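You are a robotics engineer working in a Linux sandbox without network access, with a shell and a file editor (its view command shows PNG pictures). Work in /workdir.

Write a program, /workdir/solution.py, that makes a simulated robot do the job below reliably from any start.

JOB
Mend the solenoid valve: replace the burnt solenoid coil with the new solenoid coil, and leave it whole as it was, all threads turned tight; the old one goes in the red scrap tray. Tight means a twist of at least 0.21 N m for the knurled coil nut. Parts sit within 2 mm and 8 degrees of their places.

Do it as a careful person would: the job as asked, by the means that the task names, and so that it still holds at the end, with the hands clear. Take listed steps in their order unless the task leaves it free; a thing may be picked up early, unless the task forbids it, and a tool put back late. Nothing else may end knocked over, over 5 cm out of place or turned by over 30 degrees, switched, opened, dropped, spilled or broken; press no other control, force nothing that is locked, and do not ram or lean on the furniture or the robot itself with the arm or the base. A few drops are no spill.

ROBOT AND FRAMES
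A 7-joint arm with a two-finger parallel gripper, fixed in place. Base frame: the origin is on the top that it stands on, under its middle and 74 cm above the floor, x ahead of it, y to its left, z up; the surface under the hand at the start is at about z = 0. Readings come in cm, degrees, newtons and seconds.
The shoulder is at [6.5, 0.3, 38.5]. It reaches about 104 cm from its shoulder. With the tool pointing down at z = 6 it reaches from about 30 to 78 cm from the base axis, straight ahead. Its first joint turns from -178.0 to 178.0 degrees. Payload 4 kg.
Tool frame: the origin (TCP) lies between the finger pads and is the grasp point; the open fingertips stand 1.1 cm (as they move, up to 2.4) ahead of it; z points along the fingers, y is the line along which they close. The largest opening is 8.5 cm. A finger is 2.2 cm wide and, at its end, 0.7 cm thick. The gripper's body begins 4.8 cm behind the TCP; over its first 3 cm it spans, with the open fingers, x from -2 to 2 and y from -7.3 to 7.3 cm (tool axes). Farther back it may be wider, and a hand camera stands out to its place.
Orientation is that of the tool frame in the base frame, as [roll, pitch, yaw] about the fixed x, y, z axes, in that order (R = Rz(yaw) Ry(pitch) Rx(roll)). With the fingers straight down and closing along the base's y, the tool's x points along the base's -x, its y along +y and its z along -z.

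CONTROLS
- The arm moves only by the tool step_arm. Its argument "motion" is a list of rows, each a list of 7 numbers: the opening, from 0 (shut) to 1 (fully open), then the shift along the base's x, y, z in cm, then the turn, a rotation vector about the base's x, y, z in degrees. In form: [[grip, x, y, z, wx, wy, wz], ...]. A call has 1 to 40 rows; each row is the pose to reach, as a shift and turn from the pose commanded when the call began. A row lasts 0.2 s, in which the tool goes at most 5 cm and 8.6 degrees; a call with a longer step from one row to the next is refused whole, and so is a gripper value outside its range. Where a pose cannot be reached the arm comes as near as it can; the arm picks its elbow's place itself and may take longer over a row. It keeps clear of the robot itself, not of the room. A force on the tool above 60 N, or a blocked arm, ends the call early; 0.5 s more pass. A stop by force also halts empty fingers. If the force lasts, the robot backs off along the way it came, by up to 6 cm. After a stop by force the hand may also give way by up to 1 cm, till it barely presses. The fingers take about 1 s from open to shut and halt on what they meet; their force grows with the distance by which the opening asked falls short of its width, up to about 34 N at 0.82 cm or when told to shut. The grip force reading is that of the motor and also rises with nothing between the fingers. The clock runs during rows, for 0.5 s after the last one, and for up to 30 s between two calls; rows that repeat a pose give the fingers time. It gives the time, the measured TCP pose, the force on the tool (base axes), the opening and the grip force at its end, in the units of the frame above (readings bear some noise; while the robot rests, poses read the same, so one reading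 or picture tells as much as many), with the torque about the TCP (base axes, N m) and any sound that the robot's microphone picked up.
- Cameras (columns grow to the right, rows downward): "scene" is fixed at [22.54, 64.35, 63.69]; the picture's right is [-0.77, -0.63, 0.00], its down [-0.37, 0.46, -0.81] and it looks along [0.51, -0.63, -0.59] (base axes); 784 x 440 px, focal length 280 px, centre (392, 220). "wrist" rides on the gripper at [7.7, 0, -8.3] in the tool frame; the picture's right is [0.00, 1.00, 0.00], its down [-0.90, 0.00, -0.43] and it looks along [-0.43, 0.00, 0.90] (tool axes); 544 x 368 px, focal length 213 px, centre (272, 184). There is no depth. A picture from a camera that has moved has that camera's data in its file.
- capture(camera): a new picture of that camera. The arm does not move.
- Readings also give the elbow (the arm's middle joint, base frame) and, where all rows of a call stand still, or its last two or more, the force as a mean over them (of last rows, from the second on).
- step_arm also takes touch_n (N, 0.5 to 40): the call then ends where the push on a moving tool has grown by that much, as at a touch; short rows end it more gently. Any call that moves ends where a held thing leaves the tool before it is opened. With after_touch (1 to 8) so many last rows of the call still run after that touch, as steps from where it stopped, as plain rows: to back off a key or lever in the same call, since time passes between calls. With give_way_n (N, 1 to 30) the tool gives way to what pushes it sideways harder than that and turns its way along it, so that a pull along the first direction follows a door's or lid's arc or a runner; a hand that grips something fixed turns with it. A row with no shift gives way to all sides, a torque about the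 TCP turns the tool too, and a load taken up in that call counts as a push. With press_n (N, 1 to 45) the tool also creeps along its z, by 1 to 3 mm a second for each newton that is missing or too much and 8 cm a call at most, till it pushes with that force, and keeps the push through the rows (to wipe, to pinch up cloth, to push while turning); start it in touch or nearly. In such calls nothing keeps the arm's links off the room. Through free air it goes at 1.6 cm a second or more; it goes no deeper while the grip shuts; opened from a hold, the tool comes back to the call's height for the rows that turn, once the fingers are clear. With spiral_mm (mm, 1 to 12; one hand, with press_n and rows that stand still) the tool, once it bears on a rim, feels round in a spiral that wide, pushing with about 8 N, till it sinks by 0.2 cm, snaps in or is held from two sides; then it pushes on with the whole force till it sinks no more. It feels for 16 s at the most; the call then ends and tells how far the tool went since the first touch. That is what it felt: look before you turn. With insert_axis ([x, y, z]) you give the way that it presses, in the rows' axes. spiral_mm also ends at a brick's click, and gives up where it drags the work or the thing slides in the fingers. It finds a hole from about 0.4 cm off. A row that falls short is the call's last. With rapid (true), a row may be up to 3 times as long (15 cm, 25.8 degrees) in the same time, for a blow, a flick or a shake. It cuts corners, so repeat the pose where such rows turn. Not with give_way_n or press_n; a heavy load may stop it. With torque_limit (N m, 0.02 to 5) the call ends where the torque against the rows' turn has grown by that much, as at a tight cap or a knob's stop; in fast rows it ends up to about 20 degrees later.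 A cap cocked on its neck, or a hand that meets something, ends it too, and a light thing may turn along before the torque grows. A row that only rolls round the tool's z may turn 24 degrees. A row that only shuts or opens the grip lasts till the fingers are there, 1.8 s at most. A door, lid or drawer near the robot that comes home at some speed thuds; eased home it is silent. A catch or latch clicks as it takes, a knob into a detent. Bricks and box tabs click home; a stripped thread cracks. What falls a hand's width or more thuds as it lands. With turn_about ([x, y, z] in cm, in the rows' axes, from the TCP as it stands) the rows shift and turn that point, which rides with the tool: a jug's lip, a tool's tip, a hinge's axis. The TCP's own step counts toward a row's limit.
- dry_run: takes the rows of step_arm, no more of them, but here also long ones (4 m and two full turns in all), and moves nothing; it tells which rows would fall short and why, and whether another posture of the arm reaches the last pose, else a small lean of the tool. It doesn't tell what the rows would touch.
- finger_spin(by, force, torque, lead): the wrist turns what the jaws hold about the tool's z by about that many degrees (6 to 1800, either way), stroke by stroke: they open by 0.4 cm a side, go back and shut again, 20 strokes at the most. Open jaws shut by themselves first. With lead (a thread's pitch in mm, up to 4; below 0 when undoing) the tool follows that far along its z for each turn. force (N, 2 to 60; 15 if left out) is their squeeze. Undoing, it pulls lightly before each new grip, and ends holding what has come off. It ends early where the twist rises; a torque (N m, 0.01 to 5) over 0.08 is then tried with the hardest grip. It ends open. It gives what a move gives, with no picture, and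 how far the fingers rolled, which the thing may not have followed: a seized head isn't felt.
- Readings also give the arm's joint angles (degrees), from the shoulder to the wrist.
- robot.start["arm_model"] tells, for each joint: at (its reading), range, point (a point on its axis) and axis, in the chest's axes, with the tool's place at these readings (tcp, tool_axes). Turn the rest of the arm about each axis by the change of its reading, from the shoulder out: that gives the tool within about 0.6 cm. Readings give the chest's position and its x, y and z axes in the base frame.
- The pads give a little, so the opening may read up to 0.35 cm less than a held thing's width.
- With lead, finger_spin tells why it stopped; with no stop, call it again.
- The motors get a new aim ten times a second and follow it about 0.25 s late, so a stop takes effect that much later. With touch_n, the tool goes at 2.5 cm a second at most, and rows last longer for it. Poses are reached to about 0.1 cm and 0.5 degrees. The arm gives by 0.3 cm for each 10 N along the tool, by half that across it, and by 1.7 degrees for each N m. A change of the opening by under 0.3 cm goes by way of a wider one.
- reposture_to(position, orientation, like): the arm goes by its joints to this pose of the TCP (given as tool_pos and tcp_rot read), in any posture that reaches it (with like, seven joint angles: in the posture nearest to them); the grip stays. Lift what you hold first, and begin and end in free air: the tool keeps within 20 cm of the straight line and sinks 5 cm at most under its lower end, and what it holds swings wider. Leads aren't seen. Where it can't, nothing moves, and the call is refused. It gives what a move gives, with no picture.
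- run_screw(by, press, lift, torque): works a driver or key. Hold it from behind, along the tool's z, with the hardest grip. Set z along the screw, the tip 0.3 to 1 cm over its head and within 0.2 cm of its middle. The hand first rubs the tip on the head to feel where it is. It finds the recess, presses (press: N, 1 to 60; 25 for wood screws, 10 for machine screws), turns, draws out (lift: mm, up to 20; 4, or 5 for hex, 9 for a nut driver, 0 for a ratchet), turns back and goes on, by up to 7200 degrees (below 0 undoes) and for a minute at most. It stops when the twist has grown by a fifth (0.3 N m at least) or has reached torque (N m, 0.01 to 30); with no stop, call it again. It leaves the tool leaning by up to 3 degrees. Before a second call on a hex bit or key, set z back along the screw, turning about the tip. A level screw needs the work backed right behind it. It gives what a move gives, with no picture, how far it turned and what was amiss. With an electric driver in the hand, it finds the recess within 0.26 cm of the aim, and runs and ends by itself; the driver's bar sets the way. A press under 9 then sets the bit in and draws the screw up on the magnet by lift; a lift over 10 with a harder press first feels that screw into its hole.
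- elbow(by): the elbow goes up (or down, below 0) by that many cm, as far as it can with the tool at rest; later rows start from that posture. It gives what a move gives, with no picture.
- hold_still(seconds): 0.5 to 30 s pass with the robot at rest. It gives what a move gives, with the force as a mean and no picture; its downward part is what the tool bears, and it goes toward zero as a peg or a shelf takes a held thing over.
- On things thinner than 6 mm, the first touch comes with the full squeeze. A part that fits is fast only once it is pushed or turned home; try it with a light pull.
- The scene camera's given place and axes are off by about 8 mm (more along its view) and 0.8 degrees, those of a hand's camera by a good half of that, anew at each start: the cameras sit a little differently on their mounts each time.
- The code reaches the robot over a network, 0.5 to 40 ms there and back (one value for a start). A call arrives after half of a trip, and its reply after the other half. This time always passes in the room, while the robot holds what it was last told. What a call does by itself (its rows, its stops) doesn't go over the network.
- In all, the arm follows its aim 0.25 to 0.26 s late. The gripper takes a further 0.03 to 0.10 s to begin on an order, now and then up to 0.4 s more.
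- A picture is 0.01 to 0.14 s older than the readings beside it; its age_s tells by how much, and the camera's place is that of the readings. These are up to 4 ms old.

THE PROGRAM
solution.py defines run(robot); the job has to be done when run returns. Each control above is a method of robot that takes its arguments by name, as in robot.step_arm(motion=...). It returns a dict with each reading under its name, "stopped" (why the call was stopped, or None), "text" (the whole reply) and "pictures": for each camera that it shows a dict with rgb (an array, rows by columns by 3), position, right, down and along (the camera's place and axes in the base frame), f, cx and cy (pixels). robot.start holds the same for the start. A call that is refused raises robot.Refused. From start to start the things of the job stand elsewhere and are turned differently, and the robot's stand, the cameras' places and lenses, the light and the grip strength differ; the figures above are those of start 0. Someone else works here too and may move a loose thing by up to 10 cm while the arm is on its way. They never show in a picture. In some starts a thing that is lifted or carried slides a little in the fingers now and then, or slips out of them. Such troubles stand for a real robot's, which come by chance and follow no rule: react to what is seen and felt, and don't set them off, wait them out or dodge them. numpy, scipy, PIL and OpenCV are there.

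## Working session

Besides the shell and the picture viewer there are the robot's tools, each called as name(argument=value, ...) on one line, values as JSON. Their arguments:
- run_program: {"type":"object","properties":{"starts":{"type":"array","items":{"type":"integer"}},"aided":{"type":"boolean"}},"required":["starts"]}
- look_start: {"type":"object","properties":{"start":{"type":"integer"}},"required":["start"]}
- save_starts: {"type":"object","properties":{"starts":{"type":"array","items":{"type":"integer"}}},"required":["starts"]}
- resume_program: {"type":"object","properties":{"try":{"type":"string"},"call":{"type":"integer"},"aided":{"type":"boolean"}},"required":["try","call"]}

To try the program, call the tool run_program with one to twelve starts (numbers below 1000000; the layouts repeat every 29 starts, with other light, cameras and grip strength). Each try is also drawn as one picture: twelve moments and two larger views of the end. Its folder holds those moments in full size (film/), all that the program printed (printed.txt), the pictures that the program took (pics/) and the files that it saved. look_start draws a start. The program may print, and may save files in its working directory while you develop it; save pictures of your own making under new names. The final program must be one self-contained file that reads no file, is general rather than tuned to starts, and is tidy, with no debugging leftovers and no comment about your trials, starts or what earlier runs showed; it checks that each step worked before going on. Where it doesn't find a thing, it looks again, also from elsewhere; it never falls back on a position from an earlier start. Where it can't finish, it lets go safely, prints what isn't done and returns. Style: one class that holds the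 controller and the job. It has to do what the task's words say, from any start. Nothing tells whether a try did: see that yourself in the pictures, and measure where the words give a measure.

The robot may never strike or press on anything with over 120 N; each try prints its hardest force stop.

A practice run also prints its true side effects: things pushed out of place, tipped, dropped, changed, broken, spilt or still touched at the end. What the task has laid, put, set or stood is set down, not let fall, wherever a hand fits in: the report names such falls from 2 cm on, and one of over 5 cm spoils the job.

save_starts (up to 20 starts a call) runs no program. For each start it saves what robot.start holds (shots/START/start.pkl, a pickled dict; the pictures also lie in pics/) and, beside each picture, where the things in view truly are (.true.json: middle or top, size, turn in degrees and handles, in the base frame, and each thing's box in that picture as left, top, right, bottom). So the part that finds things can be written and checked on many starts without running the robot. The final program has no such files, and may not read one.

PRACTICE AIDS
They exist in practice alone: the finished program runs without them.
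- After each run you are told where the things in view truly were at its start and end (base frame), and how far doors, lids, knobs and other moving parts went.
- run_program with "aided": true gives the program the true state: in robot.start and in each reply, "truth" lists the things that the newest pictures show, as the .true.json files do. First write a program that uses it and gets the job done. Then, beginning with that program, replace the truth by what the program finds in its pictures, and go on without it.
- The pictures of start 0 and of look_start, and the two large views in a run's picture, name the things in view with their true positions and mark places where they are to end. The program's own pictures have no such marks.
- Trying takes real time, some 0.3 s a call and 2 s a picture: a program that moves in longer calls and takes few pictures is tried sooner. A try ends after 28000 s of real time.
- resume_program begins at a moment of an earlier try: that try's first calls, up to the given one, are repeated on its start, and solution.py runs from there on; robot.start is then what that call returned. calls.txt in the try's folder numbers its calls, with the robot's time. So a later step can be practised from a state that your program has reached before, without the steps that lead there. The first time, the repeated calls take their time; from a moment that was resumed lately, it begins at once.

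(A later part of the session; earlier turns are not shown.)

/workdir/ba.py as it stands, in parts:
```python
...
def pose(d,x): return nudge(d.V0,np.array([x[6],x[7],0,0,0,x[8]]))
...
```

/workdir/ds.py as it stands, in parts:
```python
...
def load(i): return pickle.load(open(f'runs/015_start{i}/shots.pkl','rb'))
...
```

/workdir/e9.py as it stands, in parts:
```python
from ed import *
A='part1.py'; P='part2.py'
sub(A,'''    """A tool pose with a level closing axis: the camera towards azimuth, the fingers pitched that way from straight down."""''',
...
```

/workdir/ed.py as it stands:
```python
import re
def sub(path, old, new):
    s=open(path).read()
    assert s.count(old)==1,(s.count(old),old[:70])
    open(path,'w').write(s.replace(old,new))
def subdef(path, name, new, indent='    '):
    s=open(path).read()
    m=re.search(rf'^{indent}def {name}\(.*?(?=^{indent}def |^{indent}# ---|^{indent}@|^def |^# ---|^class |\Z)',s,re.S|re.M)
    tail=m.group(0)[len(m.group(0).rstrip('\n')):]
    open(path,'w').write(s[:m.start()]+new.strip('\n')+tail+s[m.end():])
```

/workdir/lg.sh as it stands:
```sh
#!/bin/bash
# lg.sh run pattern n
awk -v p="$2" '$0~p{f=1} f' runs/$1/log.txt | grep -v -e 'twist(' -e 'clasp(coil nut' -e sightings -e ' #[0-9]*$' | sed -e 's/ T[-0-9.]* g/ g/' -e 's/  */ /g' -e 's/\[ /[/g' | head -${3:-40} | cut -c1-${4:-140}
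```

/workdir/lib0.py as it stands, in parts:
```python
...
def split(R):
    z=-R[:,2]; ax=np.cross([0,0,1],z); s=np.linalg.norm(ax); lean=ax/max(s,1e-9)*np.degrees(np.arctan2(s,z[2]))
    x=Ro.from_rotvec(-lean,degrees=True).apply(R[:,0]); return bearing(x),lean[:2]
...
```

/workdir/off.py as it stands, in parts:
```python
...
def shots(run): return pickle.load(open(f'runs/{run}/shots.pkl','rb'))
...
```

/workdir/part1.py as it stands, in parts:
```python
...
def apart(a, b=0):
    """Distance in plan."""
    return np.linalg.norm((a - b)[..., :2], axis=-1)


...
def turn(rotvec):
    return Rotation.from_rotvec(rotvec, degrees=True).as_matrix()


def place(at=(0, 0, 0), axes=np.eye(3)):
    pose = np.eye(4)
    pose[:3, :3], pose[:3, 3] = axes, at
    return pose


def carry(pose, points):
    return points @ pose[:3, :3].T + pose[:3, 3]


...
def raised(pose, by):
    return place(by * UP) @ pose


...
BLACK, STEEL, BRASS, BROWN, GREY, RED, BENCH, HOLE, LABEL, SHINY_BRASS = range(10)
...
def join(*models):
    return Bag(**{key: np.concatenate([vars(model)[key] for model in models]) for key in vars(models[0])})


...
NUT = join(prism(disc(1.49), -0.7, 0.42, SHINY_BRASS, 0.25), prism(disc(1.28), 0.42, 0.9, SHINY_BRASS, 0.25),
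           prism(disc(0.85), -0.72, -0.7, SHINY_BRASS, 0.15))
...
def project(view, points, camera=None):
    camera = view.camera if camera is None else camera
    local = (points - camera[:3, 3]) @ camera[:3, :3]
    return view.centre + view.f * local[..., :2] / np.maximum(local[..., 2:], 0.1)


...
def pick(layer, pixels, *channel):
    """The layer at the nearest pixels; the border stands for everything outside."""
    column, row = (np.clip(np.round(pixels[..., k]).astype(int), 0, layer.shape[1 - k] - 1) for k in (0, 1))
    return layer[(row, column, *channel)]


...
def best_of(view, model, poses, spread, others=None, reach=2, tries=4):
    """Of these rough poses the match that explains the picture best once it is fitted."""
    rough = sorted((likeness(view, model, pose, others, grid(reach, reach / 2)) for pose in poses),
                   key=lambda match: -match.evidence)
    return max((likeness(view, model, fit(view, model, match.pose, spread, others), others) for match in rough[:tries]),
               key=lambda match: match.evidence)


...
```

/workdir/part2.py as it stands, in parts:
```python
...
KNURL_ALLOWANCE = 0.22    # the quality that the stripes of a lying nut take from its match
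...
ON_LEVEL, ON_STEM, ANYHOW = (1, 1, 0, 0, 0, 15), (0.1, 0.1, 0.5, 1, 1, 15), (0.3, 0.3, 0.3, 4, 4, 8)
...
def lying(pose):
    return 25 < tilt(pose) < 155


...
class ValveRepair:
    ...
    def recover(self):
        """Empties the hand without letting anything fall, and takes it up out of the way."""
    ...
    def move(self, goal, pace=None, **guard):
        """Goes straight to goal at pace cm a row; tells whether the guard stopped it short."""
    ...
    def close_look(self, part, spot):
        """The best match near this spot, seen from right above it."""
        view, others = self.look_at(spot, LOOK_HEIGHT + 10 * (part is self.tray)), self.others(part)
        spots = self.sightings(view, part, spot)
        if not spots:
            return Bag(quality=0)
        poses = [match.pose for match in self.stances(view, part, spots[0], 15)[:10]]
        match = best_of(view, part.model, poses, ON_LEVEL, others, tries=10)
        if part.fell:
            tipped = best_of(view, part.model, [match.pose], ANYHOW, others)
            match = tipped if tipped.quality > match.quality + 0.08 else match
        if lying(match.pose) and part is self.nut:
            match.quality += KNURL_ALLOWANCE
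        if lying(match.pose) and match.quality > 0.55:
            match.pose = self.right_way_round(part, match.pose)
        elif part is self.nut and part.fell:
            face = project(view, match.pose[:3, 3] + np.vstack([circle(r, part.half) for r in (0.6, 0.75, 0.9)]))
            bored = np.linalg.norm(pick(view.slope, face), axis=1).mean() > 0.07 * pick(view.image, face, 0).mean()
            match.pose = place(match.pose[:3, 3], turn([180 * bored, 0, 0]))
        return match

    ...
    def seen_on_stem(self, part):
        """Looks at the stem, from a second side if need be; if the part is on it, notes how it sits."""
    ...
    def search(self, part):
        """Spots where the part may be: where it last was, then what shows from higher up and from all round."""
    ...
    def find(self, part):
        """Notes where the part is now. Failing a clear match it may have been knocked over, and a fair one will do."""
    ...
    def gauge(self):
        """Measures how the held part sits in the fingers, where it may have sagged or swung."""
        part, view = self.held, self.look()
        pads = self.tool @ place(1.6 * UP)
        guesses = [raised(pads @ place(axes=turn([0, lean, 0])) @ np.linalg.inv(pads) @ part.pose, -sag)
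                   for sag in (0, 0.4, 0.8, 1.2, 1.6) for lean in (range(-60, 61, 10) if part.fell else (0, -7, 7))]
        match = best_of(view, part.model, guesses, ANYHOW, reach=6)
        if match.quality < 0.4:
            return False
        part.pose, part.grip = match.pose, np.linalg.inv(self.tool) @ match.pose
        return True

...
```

```bash
cd /workdir && cat > e10.py <<'E'
from ed import *
P='part2.py'
sub(P,'''        if lying(match.pose) and part is self.nut:
            match.quality += KNURL_ALLOWANCE
''','''        if lying(match.pose) and part is self.nut:
            brassy = (pick(view.tones, project(view, carry(match.pose, NUT.spot)), BRASS) > 0).mean() > 0.25
            match.quality = (match.quality + KNURL_ALLOWANCE) * brassy
''')
sub(P,'''        guesses = [raised(pads @ place(axes=turn([0, lean, 0])) @ np.linalg.inv(pads) @ part.pose, -sag)
                   for sag in (0, 0.4, 0.8, 1.2, 1.6) for lean in (range(-60, 61, 10) if part.fell else (0, -7, 7))]
        match = best_of(view, part.model, guesses, ANYHOW, reach=6)
''','''        swung = [pads @ place(axes=turn([0, lean, 0])) @ np.linalg.inv(pads) @ part.pose
                 for lean in (range(-60, 61, 10) if part.fell else (0, -7, 7))]
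        matches = [best_of(view, part.model, [raised(pose, -sag) for pose in swung], ANYHOW, reach=6, tries=2)
                   for sag in np.arange(0, part.half + 0.3, 0.4)]
        drift_cost = 0 if part.fell else 25
        match = max(matches, key=lambda match: match.evidence - drift_cost * apart(match.pose[:3, 3], part.pose[:3, 3]))
''')
E
python3 e10.py; cat > t32.py <<'E'
import glob,re,numpy as np
rows=[]
for f in sorted(glob.glob('runs/0[23]*/log.txt')):
    run=f[5:-8]
    if run<'024' : continue
    L=open(f).read().split('\n')
    st=re.search(r'find\(coil nut\) ->  \[(.*?)\]y(-?\d+)','\n'.join(L))
    if not st: continue
    stem=np.array(st[1].split(),float)
    for i,l in enumerate(L):
        m=re.search(r'^ *[\d.]+ \w.*the (.*) slipped',l)
        if not m or 'recover' in l: continue
        name=m[1]; j=next(k for k in range(i+1,len(L)) if 'recover()' in L[k])
        mv=next((k for k in L[j:j+8] if 'move()' in k or 'look_at' in k),'')
        deep=[k for k in L[i:j] if 'slipped' in k]
        chain='>'.join(re.search(r'(\w+)\(',k)[1] for k in deep[1:])
        p=re.findall(r'\[ *(-?[\d.]+) +(-?[\d.]+) +(-?[\d.]+) *\]y-?\d+t\d+ F',deep[-1])
        so=next((k for k in L[j:] if 'seen_on_stem('+name in k),'')
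        fd=next((re.search(r'\[(.*?)\]y(-?\d+)t(\d+)',k) for k in L[j:] if 'find('+name in k),None)
        cl=next((re.search(r'(?:seen_on_stem\(.*False|close_look\(.*?,) ?\[(.*?)\]',k) for k in L[j:] if 'close_look('+name in k or ('seen_on_stem('+name in k)),None)
        at=np.array(p[0],float) if p else np.array(cl[1].split(),float) if cl else np.zeros(3)*np.nan
        end=np.array(fd[1].split(),float) if fd else np.zeros(3)*np.nan
        rows.append((name,f"{run[:3]}_{run[9:]:2} {chain[:28]:28} z{at[2]:5.1f} from stem {np.hypot(*(at-stem)[:2]):4.1f} went {np.hypot(*(end-at)[:2]):5.1f} endz {end[2]:.1f} t{fd[3] if fd else ''}"))
for r in sorted(rows): print(r[0][:6],r[1])
E
python3 t32.py
```

```text
burnt  025_39 take>move                    z 22.6 from stem  0.1 went   0.1 endz 7.7 t0
burnt  026_52 take>move                    z 22.5 from stem  0.0 went   0.0 endz 7.7 t0
burnt  036_78 take>move                    z 20.3 from stem  0.1 went   0.1 endz 7.7 t0
coil n 024_33 fetch>take>move              z  7.0 from stem 19.3 went   2.0 endz 0.8 t180
coil n 024_33 park>lower                   z 20.6 from stem  3.1 went  17.5 endz 1.5 t90
coil n 024_33 take>unscrew>move            z 20.6 from stem  0.1 went   0.1 endz 16.7 t0
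coil n 024_40 fetch>take>move              z  7.0 from stem 14.7 went   1.1 endz 5.8 t90
coil n 024_40 park>lower                   z 20.8 from stem 13.6 went   1.5 endz 1.5 t90
coil n 024_42 hover>move                   z 20.8 from stem 13.1 went   5.3 endz 0.8 t180
coil n 024_43 park>lower                   z 20.6 from stem 14.1 went   1.4 endz 0.8 t0
coil n 024_52 park>lower                   z 20.7 from stem  5.8 went   8.2 endz 1.5 t90
coil n 024_55 park>lower>move              z  5.4 from stem 15.9 went   0.6 endz 0.8 t0
coil n 025_41 hover>move                   z 21.5 from stem 14.2 went   0.4 endz 0.8 t0
coil n 025_45 park>lower                   z 20.8 from stem 14.2 went   6.0 endz 0.8 t180
coil n 026_53 park>lower                   z 20.7 from stem 19.1 went   9.7 endz 0.8 t0
coil n 027_68 park>lower                   z  8.5 from stem 14.2 went   1.4 endz 0.8 t0
coil n 036_71 hover>move                   z 24.5 from stem  0.4 went   0.4 endz 16.5 t0
coil n 036_73 fetch>take>move              z  7.7 from stem 12.9 went   0.3 endz 0.8 t0
coil n 036_74 park>lower                   z 20.7 from stem  5.1 went   8.0 endz 5.8 t90
new co 024_42 slide_down>hover>move        z 21.5 from stem 12.0 went   1.4 endz 2.1 t0
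new co 024_44 fetch>take>move              z 10.1 from stem 19.2 went   0.0 endz 2.1 t0
new co 036_74 fetch>take>move              z 10.1 from stem 12.3 went   0.1 endz 2.1 t0
new co 036_75 slide_down>hover             z 19.4 from stem  5.9 went  18.8 endz 2.1 t90
sound  024_43 slide_down>hover>move        z 21.0 from stem 23.1 went   0.4 endz 2.1 t0
sound  024_43 take>move                    z 21.1 from stem  0.1 went   0.1 endz 12.8 t0
sound  025_49 fetch>take>move              z  8.4 from stem 25.6 went   7.2 endz 2.1 t0
sound  025_49 slide_down>hover>move        z 20.3 from stem 16.2 went   7.9 endz 2.1 t180
sound  026_54 park>lower                   z 21.3 from stem 17.6 went  49.1 endz 2.1 t90
sound  027_54 fetch>park>lower>move        z 10.1 from stem 16.9 went   8.1 endz 2.1 t90
sound  027_54 slide_down>hover>move        z 18.7 from stem 18.0 went  10.4 endz 2.1 t180
sound  027_64 park>lower                   z 21.1 from stem 16.6 went   7.4 endz 2.1 t90
sound  036_78 fetch>take>move              z  8.8 from stem 16.5 went   0.6 endz 2.1 t0
spacer 024_40 slide_down>hover             z  0.5 from stem 16.0 went   0.1 endz 0.5 t0
spacer 024_55 fetch>take>move              z  7.4 from stem 23.7 went   0.2 endz 0.5 t0
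spacer 024_55 fetch>take>move              z  7.6 from stem 23.7 went   0.0 endz 0.5 t0
spacer 025_30 slide_down>hover>move        z 18.5 from stem 20.6 went   0.3 endz 0.5 t0
spacer 025_30 slide_down>hover>move        z 20.8 from stem 20.8 went   0.7 endz 0.5 t0
spacer 025_30 take>move                    z 19.9 from stem  0.2 went   0.2 endz 10.2 t0
spacer 025_45 fetch>take>move              z  7.4 from stem 19.8 went   0.1 endz 0.5 t0
spacer 025_45 fetch>take>move              z  7.5 from stem 20.3 went   0.5 endz 0.5 t0
spacer 025_49 slide_down>hover>move        z 19.4 from stem 23.0 went   0.2 endz 0.5 t0
spacer 026_52 slide_down>hover>move        z 15.1 from stem 25.6 went   0.4 endz 0.5 t0
spacer 027_61 slide_down>hover>move        z 14.4 from stem 13.5 went   0.5 endz 0.5 t0
spacer 027_64 fetch>take>move              z  7.5 from stem 20.2 went   0.1 endz 0.5 t0
spacer 027_64 park>lower                   z 21.4 from stem 20.8 went   0.7 endz 0.5 t0
spacer 036_71 slide_down>hover>move        z 20.6 from stem 20.2 went   0.6 endz 0.5 t0
spacer 036_73 park>lower                   z 21.3 from stem 16.1 went   1.5 endz 0.5 t0
spacer 036_77 fetch>take>move              z  7.3 from stem 14.5 went   0.1 endz 0.5 t0
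```

```bash
cd /workdir && rm -f g_nut.pkl g_other.pkl; awk 'length>120{print FILENAME":"FNR": "length}' part1.py part2.py; cat part1.py part2.py dev.py > solution.py && python3 -c "import solution"
```

```text
(no output)
```

run_program(starts=[70,81,82,83,84,85,86,87,88,89,90,91], aided=true)

```text
start 70: the program ran to its end; ended at 672 s after 352 calls; force stops 0; side effects: none; picture: runs/037_start70/film.png
truly, at the start (base frame, cm): solenoid coil middle [42.3, 30.5, 2.2], turned -25.0 degrees; coil spacer middle [34.0, 38.0, 10.3], turned 90.0 degrees; solenoid coil middle [34.5, 38.0, 12.8], turned 90.0 degrees; knurled coil nut middle [34.0, 38.0, 15.8], turned 90.0 degrees; burnt solenoid coil middle [34.5, 38.0, 7.7], turned 90.0 degrees; red scrap tray top [31.0, 65.0, 0.4], turned 90.0 degrees
truly, at the end (base frame, cm): solenoid coil middle [34.5, 38.0, 7.7], turned 89.0 degrees; solenoid coil middle [34.4, 38.0, 12.8], turned 90.0 degrees; knurled coil nut middle [34.0, 38.0, 15.8], turned 178.0 degrees; burnt solenoid coil middle [31.2, 65.3, 2.6], turned 155.0 degrees; red scrap tray top [31.0, 65.0, 0.4], turned 90.0 degrees; leaflet middle [4.8, 44.3, 13.3], turned 100.0 degrees; scrap tray middle [31.0, 65.0, 1.5], turned 90.0 degrees
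real 720 troubles ['spacer is no longer whe']

start 81: the program ran to its end; ended at 1111 s after 507 calls; force stops 0; side effects: none; picture: runs/037_start81/film.png
truly, at the start (base frame, cm): solenoid coil middle [43.1, 48.0, 2.2], turned 171.0 degrees; coil spacer middle [29.0, 53.0, 10.3], turned 90.0 degrees; solenoid coil middle [29.5, 53.0, 12.8], turned 90.0 degrees; knurled coil nut middle [29.0, 53.0, 15.8], turned 90.0 degrees; burnt solenoid coil middle [29.5, 53.0, 7.7], turned 90.0 degrees; red scrap tray top [26.0, 80.0, 0.4], turned 90.0 degrees
truly, at the end (base frame, cm): solenoid coil middle [29.4, 53.0, 7.7], turned 89.0 degrees; coil spacer middle [29.0, 53.0, 10.2], turned 83.0 degrees; solenoid coil middle [29.5, 53.0, 12.8], turned 89.0 degrees; knurled coil nut middle [29.0, 53.0, 15.8], turned -68.0 degrees; burnt solenoid coil middle [26.0, 79.9, 2.6], turned 161.0 degrees; red scrap tray top [26.0, 80.0, 0.4], turned 90.0 degrees; leaflet middle [3.3, 46.8, 13.3], turned 97.0 degrees; scrap tray middle [26.0, 80.0, 1.5], turned 90.0 degrees
real 1201 troubles ['new coil slipped out of', 'nut does not come tight']

start 82: the program ran to its end; ended at 710 s after 383 calls; force stops 0; side effects: none; picture: runs/037_start82/film.png
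truly, at the start (base frame, cm): solenoid coil middle [51.1, -28.1, 2.2], turned 128.0 degrees; coil spacer middle [53.0, -19.0, 10.3], turned 0.0 degrees; solenoid coil middle [53.0, -19.5, 12.8], turned 0.0 degrees; knurled coil nut middle [53.0, -19.0, 15.8], turned 0.0 degrees; burnt solenoid coil middle [53.0, -19.5, 7.7], turned 0.0 degrees; red scrap tray top [80.0, -16.0, 0.4], turned 0.0 degrees; leaflet middle [45.5, 14.2, 13.3], turned 17.0 degrees
truly, at the end (base frame, cm): solenoid coil middle [53.0, -19.5, 7.7], turned 0.0 degrees; solenoid coil middle [52.9, -19.5, 12.8], turned 0.0 degrees; knurled coil nut middle [53.0, -19.0, 15.8], turned 91.0 degrees; burnt solenoid coil middle [80.2, -16.1, 2.6], turned 78.0 degrees; red scrap tray top [80.0, -16.0, 0.4], turned 0.0 degrees; scrap tray middle [80.0, -16.0, 1.5], turned 0.0 degrees; leaflet middle [45.5, 14.2, 13.3], turned 17.0 degrees
real 675 troubles ['fingers missed the coil']

start 83: the program ran to its end; ended at 646 s after 335 calls; force stops 0; side effects: none; picture: runs/037_start83/film.png
truly, at the start (base frame, cm): solenoid coil middle [39.5, 29.5, 2.2], turned -79.0 degrees; coil spacer middle [34.0, 48.0, 10.3], turned 90.0 degrees; solenoid coil middle [34.5, 48.0, 12.8], turned 90.0 degrees; knurled coil nut middle [34.0, 48.0, 15.8], turned 90.0 degrees; burnt solenoid coil middle [34.5, 48.0, 7.7], turned 90.0 degrees; red scrap tray top [31.0, 75.0, 0.4], turned 90.0 degrees
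truly, at the end (base frame, cm): solenoid coil middle [34.5, 47.9, 7.7], turned 89.0 degrees; solenoid coil middle [34.5, 48.0, 12.8], turned 90.0 degrees; knurled coil nut middle [34.0, 48.0, 15.8], turned 168.0 degrees; burnt solenoid coil middle [31.0, 74.6, 2.6], turned 157.0 degrees; red scrap tray top [31.0, 75.0, 0.4], turned 90.0 degrees; leaflet middle [9.2, 58.6, 13.3], turned 78.0 degrees; scrap tray middle [31.0, 75.0, 1.5], turned 90.0 degrees
real 642 troubles []

start 84: the program ran to its end; ended at 687 s after 365 calls; force stops 0; side effects: none; picture: runs/037_start84/film.png
truly, at the start (base frame, cm): solenoid coil middle [58.9, -11.2, 2.2], turned -89.0 degrees; coil spacer middle [53.0, 1.0, 10.3], turned 0.0 degrees; solenoid coil middle [53.0, 0.5, 12.8], turned 0.0 degrees; knurled coil nut middle [53.0, 1.0, 15.8], turned 0.0 degrees; burnt solenoid coil middle [53.0, 0.5, 7.7], turned 0.0 degrees; red scrap tray top [80.0, 4.0, 0.4], turned 0.0 degrees; leaflet middle [40.2, 21.9, 13.3], turned 9.0 degrees
truly, at the end (base frame, cm): solenoid coil middle [53.0, 0.5, 7.7], turned 0.0 degrees; coil spacer middle [53.0, 1.0, 10.2], turned -9.0 degrees; solenoid coil middle [53.0, 0.5, 12.8], turned 0.0 degrees; knurled coil nut middle [53.0, 1.0, 15.8], turned 83.0 degrees; burnt solenoid coil middle [80.5, 3.7, 2.6], turned 92.0 degrees; red scrap tray top [80.0, 4.0, 0.4], turned 0.0 degrees; leaflet middle [40.2, 21.9, 13.3], turned 9.0 degrees; scrap tray middle [80.0, 4.0, 1.5], turned 0.0 degrees
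real 669 troubles ['coil nut slipped out of', 'spacer slipped out of t', 'new coil slipped out of', 'fingers missed the new ']

start 85: the program ran to its end; ended at 654 s after 340 calls; force stops 0; side effects: none; picture: runs/037_start85/film.png
truly, at the start (base frame, cm): solenoid coil middle [65.6, 35.2, 2.2], turned -36.0 degrees; coil spacer middle [55.2, 18.4, 10.3], turned -135.0 degrees; solenoid coil middle [54.8, 18.7, 12.8], turned -135.0 degrees; knurled coil nut middle [55.2, 18.4, 15.8], turned -135.0 degrees; burnt solenoid coil middle [54.8, 18.7, 7.7], turned -135.0 degrees; red scrap tray top [38.2, -2.8, 0.4], turned -135.0 degrees; scrap tray middle [38.2, -2.8, 1.5], turned -135.0 degrees
truly, at the end (base frame, cm): solenoid coil middle [54.9, 18.7, 7.7], turned -133.0 degrees; coil spacer middle [55.1, 18.4, 10.2], turned -135.0 degrees; solenoid coil middle [54.8, 18.7, 12.8], turned -135.0 degrees; knurled coil nut middle [55.2, 18.4, 15.8], turned -51.0 degrees; burnt solenoid coil middle [38.6, -3.2, 2.6], turned 85.0 degrees; red scrap tray top [38.2, -2.8, 0.4], turned -135.0 degrees; leaflet middle [81.3, 2.1, 13.3], turned -153.0 degrees; scrap tray middle [38.2, -2.8, 1.5], turned -135.0 degrees
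real 665 troubles []

start 86: the program ran to its end; ended at 783 s after 438 calls; force stops 0; side effects: none; picture: runs/037_start86/film.png
truly, at the start (base frame, cm): solenoid coil middle [56.9, 19.3, 2.2], turned 5.0 degrees; coil spacer middle [43.8, 24.1, 10.3], turned 45.0 degrees; solenoid coil middle [44.2, 23.7, 12.8], turned 45.0 degrees; knurled coil nut middle [43.8, 24.1, 15.8], turned 45.0 degrees; burnt solenoid coil middle [44.2, 23.7, 7.7], turned 45.0 degrees; red scrap tray top [60.8, 45.3, 0.4], turned 45.0 degrees; leaflet middle [19.7, 41.9, 13.3], turned 39.0 degrees
truly, at the end (base frame, cm): solenoid coil middle [44.2, 23.7, 7.7], turned 48.0 degrees; coil spacer middle [43.9, 24.0, 10.2], turned 44.0 degrees; solenoid coil middle [44.2, 23.7, 12.8], turned 45.0 degrees; knurled coil nut middle [43.8, 24.1, 15.8], turned 138.0 degrees; burnt solenoid coil middle [61.0, 45.2, 2.6], turned 127.0 degrees; red scrap tray top [60.8, 45.3, 0.4], turned 45.0 degrees; leaflet middle [19.7, 41.9, 13.3], turned 39.0 degrees; scrap tray middle [60.8, 45.3, 1.5], turned 45.0 degrees
real 781 troubles ['new coil is no longer w', 'new coil does not go do']

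start 87: the program ran to its end; ended at 675 s after 331 calls; force stops 0; side effects: none; picture: runs/037_start87/film.png
truly, at the start (base frame, cm): solenoid coil middle [53.4, -3.5, 2.2], turned 136.0 degrees; coil spacer middle [52.3, -15.6, 10.3], turned -45.0 degrees; solenoid coil middle [52.0, -15.9, 12.8], turned -45.0 degrees; knurled coil nut middle [52.3, -15.6, 15.8], turned -45.0 degrees; burnt solenoid coil middle [52.0, -15.9, 7.7], turned -45.0 degrees; red scrap tray top [73.5, -32.5, 0.4], turned -45.0 degrees; leaflet middle [70.3, 6.7, 13.3], turned -53.0 degrees
truly, at the end (base frame, cm): solenoid coil middle [52.0, -15.8, 7.7], turned -46.0 degrees; coil spacer middle [52.4, -15.6, 10.2], turned -46.0 degrees; solenoid coil middle [52.0, -15.9, 12.8], turned -45.0 degrees; knurled coil nut middle [52.3, -15.6, 15.8], turned 34.0 degrees; burnt solenoid coil middle [73.8, -32.5, 2.6], turned 66.0 degrees; red scrap tray top [73.5, -32.5, 0.4], turned -45.0 degrees; leaflet middle [70.3, 6.7, 13.3], turned -53.0 degrees; scrap tray middle [73.5, -32.5, 1.5], turned -45.0 degrees
real 708 troubles ['sound coil slipped out ']

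start 88: the program ran to its end; ended at 600 s after 299 calls; force stops 0; side effects: none; picture: runs/037_start88/film.png
truly, at the start (base frame, cm): solenoid coil middle [42.0, 13.1, 2.2], turned -67.0 degrees; coil spacer middle [43.8, 31.1, 10.3], turned 45.0 degrees; solenoid coil middle [44.2, 30.8, 12.8], turned 45.0 degrees; knurled coil nut middle [43.8, 31.1, 15.8], turned 45.0 degrees; burnt solenoid coil middle [44.2, 30.8, 7.7], turned 45.0 degrees; red scrap tray top [60.8, 52.3, 0.4], turned 45.0 degrees
truly, at the end (base frame, cm): solenoid coil middle [44.2, 30.8, 7.7], turned 44.0 degrees; solenoid coil middle [44.2, 30.8, 12.8], turned 44.0 degrees; knurled coil nut middle [43.8, 31.1, 15.8], turned 130.0 degrees; burnt solenoid coil middle [60.8, 52.2, 2.6], turned 131.0 degrees; red scrap tray top [60.8, 52.3, 0.4], turned 45.0 degrees; leaflet middle [19.5, 40.9, 13.3], turned 35.0 degrees; scrap tray middle [60.8, 52.3, 1.5], turned 45.0 degrees
real 602 troubles []

start 89: the program ran to its end; ended at 676 s after 355 calls; force stops 0; side effects: none; picture: runs/037_start89/film.png
truly, at the start (base frame, cm): solenoid coil middle [32.2, 49.7, 2.2], turned 20.0 degrees; coil spacer middle [19.0, 53.0, 10.3], turned 90.0 degrees; solenoid coil middle [19.5, 53.0, 12.8], turned 90.0 degrees; knurled coil nut middle [19.0, 53.0, 15.8], turned 90.0 degrees; burnt solenoid coil middle [19.5, 53.0, 7.7], turned 90.0 degrees; red scrap tray top [16.0, 80.0, 0.4], turned 90.0 degrees; leaflet middle [-15.6, 46.0, 13.3], turned 88.0 degrees
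truly, at the end (base frame, cm): solenoid coil middle [19.5, 53.0, 7.7], turned 90.0 degrees; coil spacer middle [19.1, 53.0, 10.2], turned 92.0 degrees; solenoid coil middle [19.4, 53.0, 12.8], turned 90.0 degrees; knurled coil nut middle [19.0, 53.0, 15.8], turned -179.0 degrees; burnt solenoid coil middle [15.7, 79.3, 2.6], turned 169.0 degrees; red scrap tray top [16.0, 80.0, 0.4], turned 90.0 degrees; scrap tray middle [16.0, 80.0, 1.5], turned 90.0 degrees; leaflet middle [-15.6, 46.0, 13.3], turned 88.0 degrees
real 683 troubles ['spacer slipped out of t', 'sound coil slipped out ']

start 90: the program ran to its end; ended at 608 s after 308 calls; force stops 0; side effects: none; picture: runs/037_start90/film.png
truly, at the start (base frame, cm): solenoid coil middle [33.5, 37.8, 2.2], turned 99.0 degrees; coil spacer middle [19.0, 53.0, 10.3], turned 90.0 degrees; solenoid coil middle [19.5, 53.0, 12.8], turned 90.0 degrees; knurled coil nut middle [19.0, 53.0, 15.8], turned 90.0 degrees; burnt solenoid coil middle [19.5, 53.0, 7.7], turned 90.0 degrees; red scrap tray top [16.0, 80.0, 0.4], turned 90.0 degrees; leaflet middle [-1.9, 48.0, 13.3], turned 85.0 degrees
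truly, at the end (base frame, cm): solenoid coil middle [19.5, 53.0, 7.7], turned 90.0 degrees; solenoid coil middle [19.5, 53.0, 12.8], turned 90.0 degrees; knurled coil nut middle [19.0, 53.0, 15.8], turned 174.0 degrees; burnt solenoid coil middle [15.8, 79.8, 2.6], turned 170.0 degrees; red scrap tray top [16.0, 80.0, 0.4], turned 90.0 degrees; leaflet middle [-1.9, 48.0, 13.3], turned 85.0 degrees; scrap tray middle [16.0, 80.0, 1.5], turned 90.0 degrees
real 658 troubles []

start 91: the program ran to its end; ended at 519 s after 322 calls; force stops 0; side effects: none; picture: runs/037_start91/film.png
truly, at the start (base frame, cm): solenoid coil middle [43.3, -1.5, 2.2], turned 29.0 degrees; coil spacer middle [52.3, -15.6, 10.3], turned -45.0 degrees; solenoid coil middle [52.0, -15.9, 12.8], turned -45.0 degrees; knurled coil nut middle [52.3, -15.6, 15.8], turned -45.0 degrees; burnt solenoid coil middle [52.0, -15.9, 7.7], turned -45.0 degrees; red scrap tray top [73.5, -32.5, 0.4], turned -45.0 degrees
truly, at the end (base frame, cm): solenoid coil middle [52.0, -15.9, 7.7], turned -45.0 degrees; coil spacer middle [52.3, -15.6, 10.3], turned -44.0 degrees; solenoid coil middle [52.0, -15.9, 12.9], turned -42.0 degrees; knurled coil nut middle [48.2, -22.6, 0.9], turned -167.0 degrees; burnt solenoid coil middle [73.7, -32.8, 2.6], turned 67.0 degrees; red scrap tray top [73.5, -32.5, 0.4], turned -45.0 degrees; leaflet middle [68.5, 4.3, 13.3], turned -52.0 degrees; scrap tray middle [73.5, -32.5, 1.5], turned -45.0 degrees
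Stopped: the fingers met something on their way to the coil nut. Not done: screw the nut tight; check the tray; check the valve.
real 585 troubles ['coil nut slipped out of', 'fingers met something o', 'fingers met something o', 'fingers met something o', 'fingers met something o', 'fingers met something o', 'fingers met something o', 'fingers met something o']
```

```bash
cd /workdir; ./lg.sh 037_start91 'screw_on' 26 170; echo; awk '/screw_on/{f=1} f' runs/037_start81/log.txt | grep -e twist -e seen_on -e tighten -e 'move() -> True' -e screw_on -e gauge -e unscrew | sed -e 's/ q\[.*//' -e 's/  */ /g' | cut -c1-130 | awk 'NR<9 || (NR>24 && NR<30)'
```

```text
 409.5 screw_on() -> !!InterruptedError('the fingers met something on their way to the coil nut') 
 409.5 fetch(coil nut) -> !!InterruptedError('the fingers met something on their way to the coil nut') 
 409.5 find(coil nut) -> [48.26 -22.65 0.85]y0t0
 409.5 close_look(coil nut,[48.25 -22.62 0.85]) -> q0.95/c0.93@[48.26 -22.65 0.85]y0t0 
 409.5 look_at([48.25 -22.62 0.85],22) -> view [52.13 -18.76 21.94]y-135t180 F[0.2, 0.7, -0.5] g5.92 0.0 q[0, 40, 37, 92, -27, 57, -90]
 411.0 take(coil nut) -> !!InterruptedError('the fingers met something on their way to the coil nut') [48.27 -22.64 0.85]y4t0
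 411.0 choose() -> [48.26 -22.65 2.65]y-135t180 
 414.6 move() -> True [48.35 -22.65 5.73]y-135t180 F[-0.7, -0.2, 0.7] g5.2 0.1 q[-12, 54, 25, 101, -39, 34, -73]
 417.8 recover() -> 
 418.7 screw_on() -> !!InterruptedError('the fingers met something on their way to the coil nut') 
 418.7 fetch(coil nut) -> !!InterruptedError('the fingers met something on their way to the coil nut') 
 418.7 find(coil nut) -> [48.23 -22.66 0.85]y0t0
 418.7 close_look(coil nut,[48.27 -22.64 0.85]) -> q0.93/c0.84@[48.23 -22.66 0.85]y0t0 
 418.7 look_at([48.27 -22.64 0.85],22) -> view [52.1 -18.73 22.04]y-135t180 F[0.1, -0.4, 0.3] g5.2 0.0 q[0, 40, 37, 92, -28, 57, -89]
 418.7 move() -> False [48.38 -22.63 21.95]y-135t180 F[0.0, -0.1, 0.3] g5.2 0.1 q[-5, 38, 37, 96, -27, 55, -83]
 421.8 take(coil nut) -> !!InterruptedError('the fingers met something on their way to the coil nut') [48.25 -22.63 0.85]y1t0
 421.8 choose() -> [48.23 -22.66 2.65]y-135t180 
 425.4 move() -> True [48.34 -22.79 5.73]y-135t180 F[0.5, -0.9, 0.9] g5.2 0.0 q[-12, 54, 26, 101, -39, 34, -73]
 428.5 recover() -> 
 429.4 screw_on() -> !!InterruptedError('the fingers met something on their way to the coil nut') 
 429.4 fetch(coil nut) -> !!InterruptedError('the fingers met something on their way to the coil nut') 
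 429.4 find(coil nut) -> [48.24 -22.67 0.85]y0t0
 429.4 close_look(coil nut,[48.25 -22.63 0.85]) -> q0.94/c0.81@[48.24 -22.67 0.85]y0t0 
 429.4 look_at([48.25 -22.63 0.85],22) -> view [52.08 -18.73 22. ]y-135t180 F[0.3, -0.4, 0.2] g5.2 0.0 q[0, 40, 37, 92, -28, 57, -90]
 429.4 move() -> False [48.3 -22.68 22.06]y-135t180 F[-0.5, 0.4, 0.5] g5.2 0.1 q[-5, 38, 37, 96, -27, 55, -83]
 432.5 take(coil nut) -> !!InterruptedError('the fingers met something on their way to the coil nut') [48.27 -22.67 0.85]y3t0

 445.8 screw_on() -> !!InterruptedError('the nut does not come tight') 
 458.9 gauge() -> True [32.96 37.26 5.74]y2t1 grip [-0.1 -0.1 1.84]y-3t178 gap 2.87
 468.8 gauge() -> True [29.17 53.15 17.89]y172t2 grip [-0.23 0. 1.87]y-1t178 gap 2.87
 472.4 move() -> True [28.89 53.02 18.54]y171t180 F[1.0, -0.6, -2.5] T0.0 g2.87 42.5
 474.5 twist(-220) -> False [28.83 53.13 18.62]y-48t180 F[0.7, -0.5, 0.1] T0.0 g2.87 43.0
 487.5 twist(-220) -> False [29.03 53.1 17.64]y-49t180 F[-0.4, -1.7, 1.6] T-0.02 g2.92 42.7
 500.5 twist(-220) -> False [28.99 53.09 17.64]y-49t180 F[0.1, -2.4, -0.2] T0.02 g2.94 43.0
 513.5 twist(-220) -> False [29.03 53.09 17.64]y-49t180 F[-3.4, -2.9, 4.5] T0.02 g2.99 43.3
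 758.0 twist(-220) -> False [29.04 53.08 17.59]y-49t180 F[-0.8, 0.0, -0.1] T0.03 g2.88 43.0
 771.0 twist(-220) -> False [29.07 53.02 17.6 ]y-49t180 F[0.4, -2.0, 3.6] T0.02 g2.98 42.7
 786.8 screw_on() -> 
 786.8 seen_on_stem(coil nut) -> True [29.06 53.07 15.85]y-1t0
 793.2 unscrew() -> 
```

```bash
cd /workdir && awk '/put_on\(new coil\).*does not go/{f=1} f' runs/037_start86/log.txt | grep -e gauge -e 'move() -> True' -e put_on -e 'find(' -e clasp -e park | sed -e 's/ q\[.*//' -e 's/  */ /g' | cut -c1-130 | head -30; python3 - <<'E'
import pickle
S=pickle.load(open('runs/037_start86/shots.pkl','rb'))
for i,x in enumerate(S):
    for t in x['truth']:
        if t['name']=='solenoid coil' and t['centre'][2]>16 and x['t']>300: print(i,x['t'],t['centre'],t['yaw'],t['tilt'])
print(S[-1]['valve'][:3,3])
E
```

```text
 298.4 put_on(new coil) -> !!InterruptedError('the new coil does not go down the stem') 
 298.4 find(new coil) -> [52.27 17.61 2.14]y-100t0
 315.4 clasp(new coil) -> [52.34 17.62 5.04]y-100t180 F[-0.7, -0.3, -0.3] T0.0 g4.11 38.9
 318.8 gauge() -> True [52.27 17.57 7.14]y-91t1 grip [ 0.02 -0.04 2.91]y-8t179 gap 4.11
 324.5 gauge() -> True [43.75 23.97 19.19]y-45t0 grip [0.02 0.01 2.89]y-9t179 gap 4.11
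 344.6 find(new coil) -> [43.87 24. 7.65]y-42t0
 352.8 clasp(new coil) -> [43.88 23.98 11.33]y-41t180 F[-0.6, -0.1, -0.1] T-0.04 g4.2 39.2
 357.2 gauge() -> True [43.87 24.08 19.54]y-42t1 grip [-0.07 0. 3.73]y1t179 gap 4.2
 358.8 gauge() -> True [43.88 23.99 19.39]y-45t0 grip [-0.1 0. 3.7]y1t179 gap 4.2
 365.9 move() -> True [43.96 23.94 16.15]y-44t179 F[-2.2, 3.5, -1.9] T0.01 g4.2 38.8
 373.4 gauge() -> True [43.82 23.94 19.29]y-45t1 grip [-0.13 0.03 3.68]y1t179 gap 4.2
 380.5 move() -> True [43.94 23.97 13.96]y-45t180 F[-2.1, 0.5, -1.0] T-0.03 g4.2 38.9
 390.7 gauge() -> True [43.84 24.02 19.35]y-45t3 grip [-0.16 0.01 3.66]y1t177 gap 4.2
 395.6 move() -> True [43.76 24.04 15.71]y-45t177 F[2.4, 1.0, -3.2] T0.04 g4.2 39.2
 404.6 gauge() -> True [43.85 24.08 19.25]y-45t1 grip [-0.16 0.01 3.68]y1t178 gap 4.2
 411.7 move() -> True [43.91 24.07 20.65]y-45t178 F[0.0, 0.1, -2.6] T-0.03 g4.2 39.0
 417.6 gauge() -> True [43.81 24.08 19.24]y-45t0 grip [-0.21 0.02 3.67]y1t177 gap 4.2
 424.7 move() -> True [43.82 23.98 16.18]y-44t177 F[1.6, 3.2, -3.2] T0.02 g4.2 39.0
 433.1 gauge() -> True [43.89 24.06 19.21]y-45t0 grip [-0.22 0.03 3.72]y1t177 gap 4.2
 440.2 move() -> True [43.91 23.89 19.18]y-44t177 F[0.7, 2.9, -1.7] T0.0 g4.2 38.7
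 446.0 park() -> 
 446.0 gauge() -> True [43.73 23.9 19.52]y-45t2 grip [-0.28 0. 3.71]y1t175 gap 4.2
 451.3 move() -> True [57.27 18.91 6.03]y-44t180 F[-0.9, -1.0, -1.9] T0.01 g4.2 39.1
 458.8 put_on(new coil) -> 
 458.8 find(new coil) -> [57. 19.11 2.14]y-44t0
 469.9 clasp(new coil) -> [57.03 19.16 5.09]y-44t179 F[0.3, 0.1, 0.3] T0.0 g4.22 39.2
 473.4 gauge() -> True [56.92 19.24 7.21]y-44t0 grip [-0. 0.04 2.93]y0t179 gap 4.22
 479.5 gauge() -> True [43.89 23.85 19.3 ]y-45t0 grip [0.01 0.03 2.96]y0t179 gap 4.22
 496.9 put_on(spacer) -> 
 496.9 find(spacer) -> [60.09 27.95 0.46]y2t0
30 324.5 [44.1, 23.7, 19.2] 46.0 0
33 357.2 [44.2, 23.8, 19.6] 48.0 0
34 358.8 [44.2, 23.7, 19.4] 45.0 1
35 373.4 [44.2, 23.6, 19.3] 45.0 2
36 390.7 [44.1, 23.7, 19.3] 45.0 3
37 404.6 [44.2, 23.8, 19.3] 45.0 0
38 417.6 [44.2, 23.8, 19.2] 45.0 0
39 433.1 [44.2, 23.7, 19.2] 45.0 0
40 446.0 [44.1, 23.6, 19.5] 45.0 2
44 479.5 [44.2, 23.5, 19.3] 45.0 1
54 553.4 [44.1, 23.7, 19.3] 45.0 1
55 564.5 [44.2, 23.8, 19.3] 45.0 1
[ 4.38748539e+01  2.39972419e+01 -1.77635684e-15]
```

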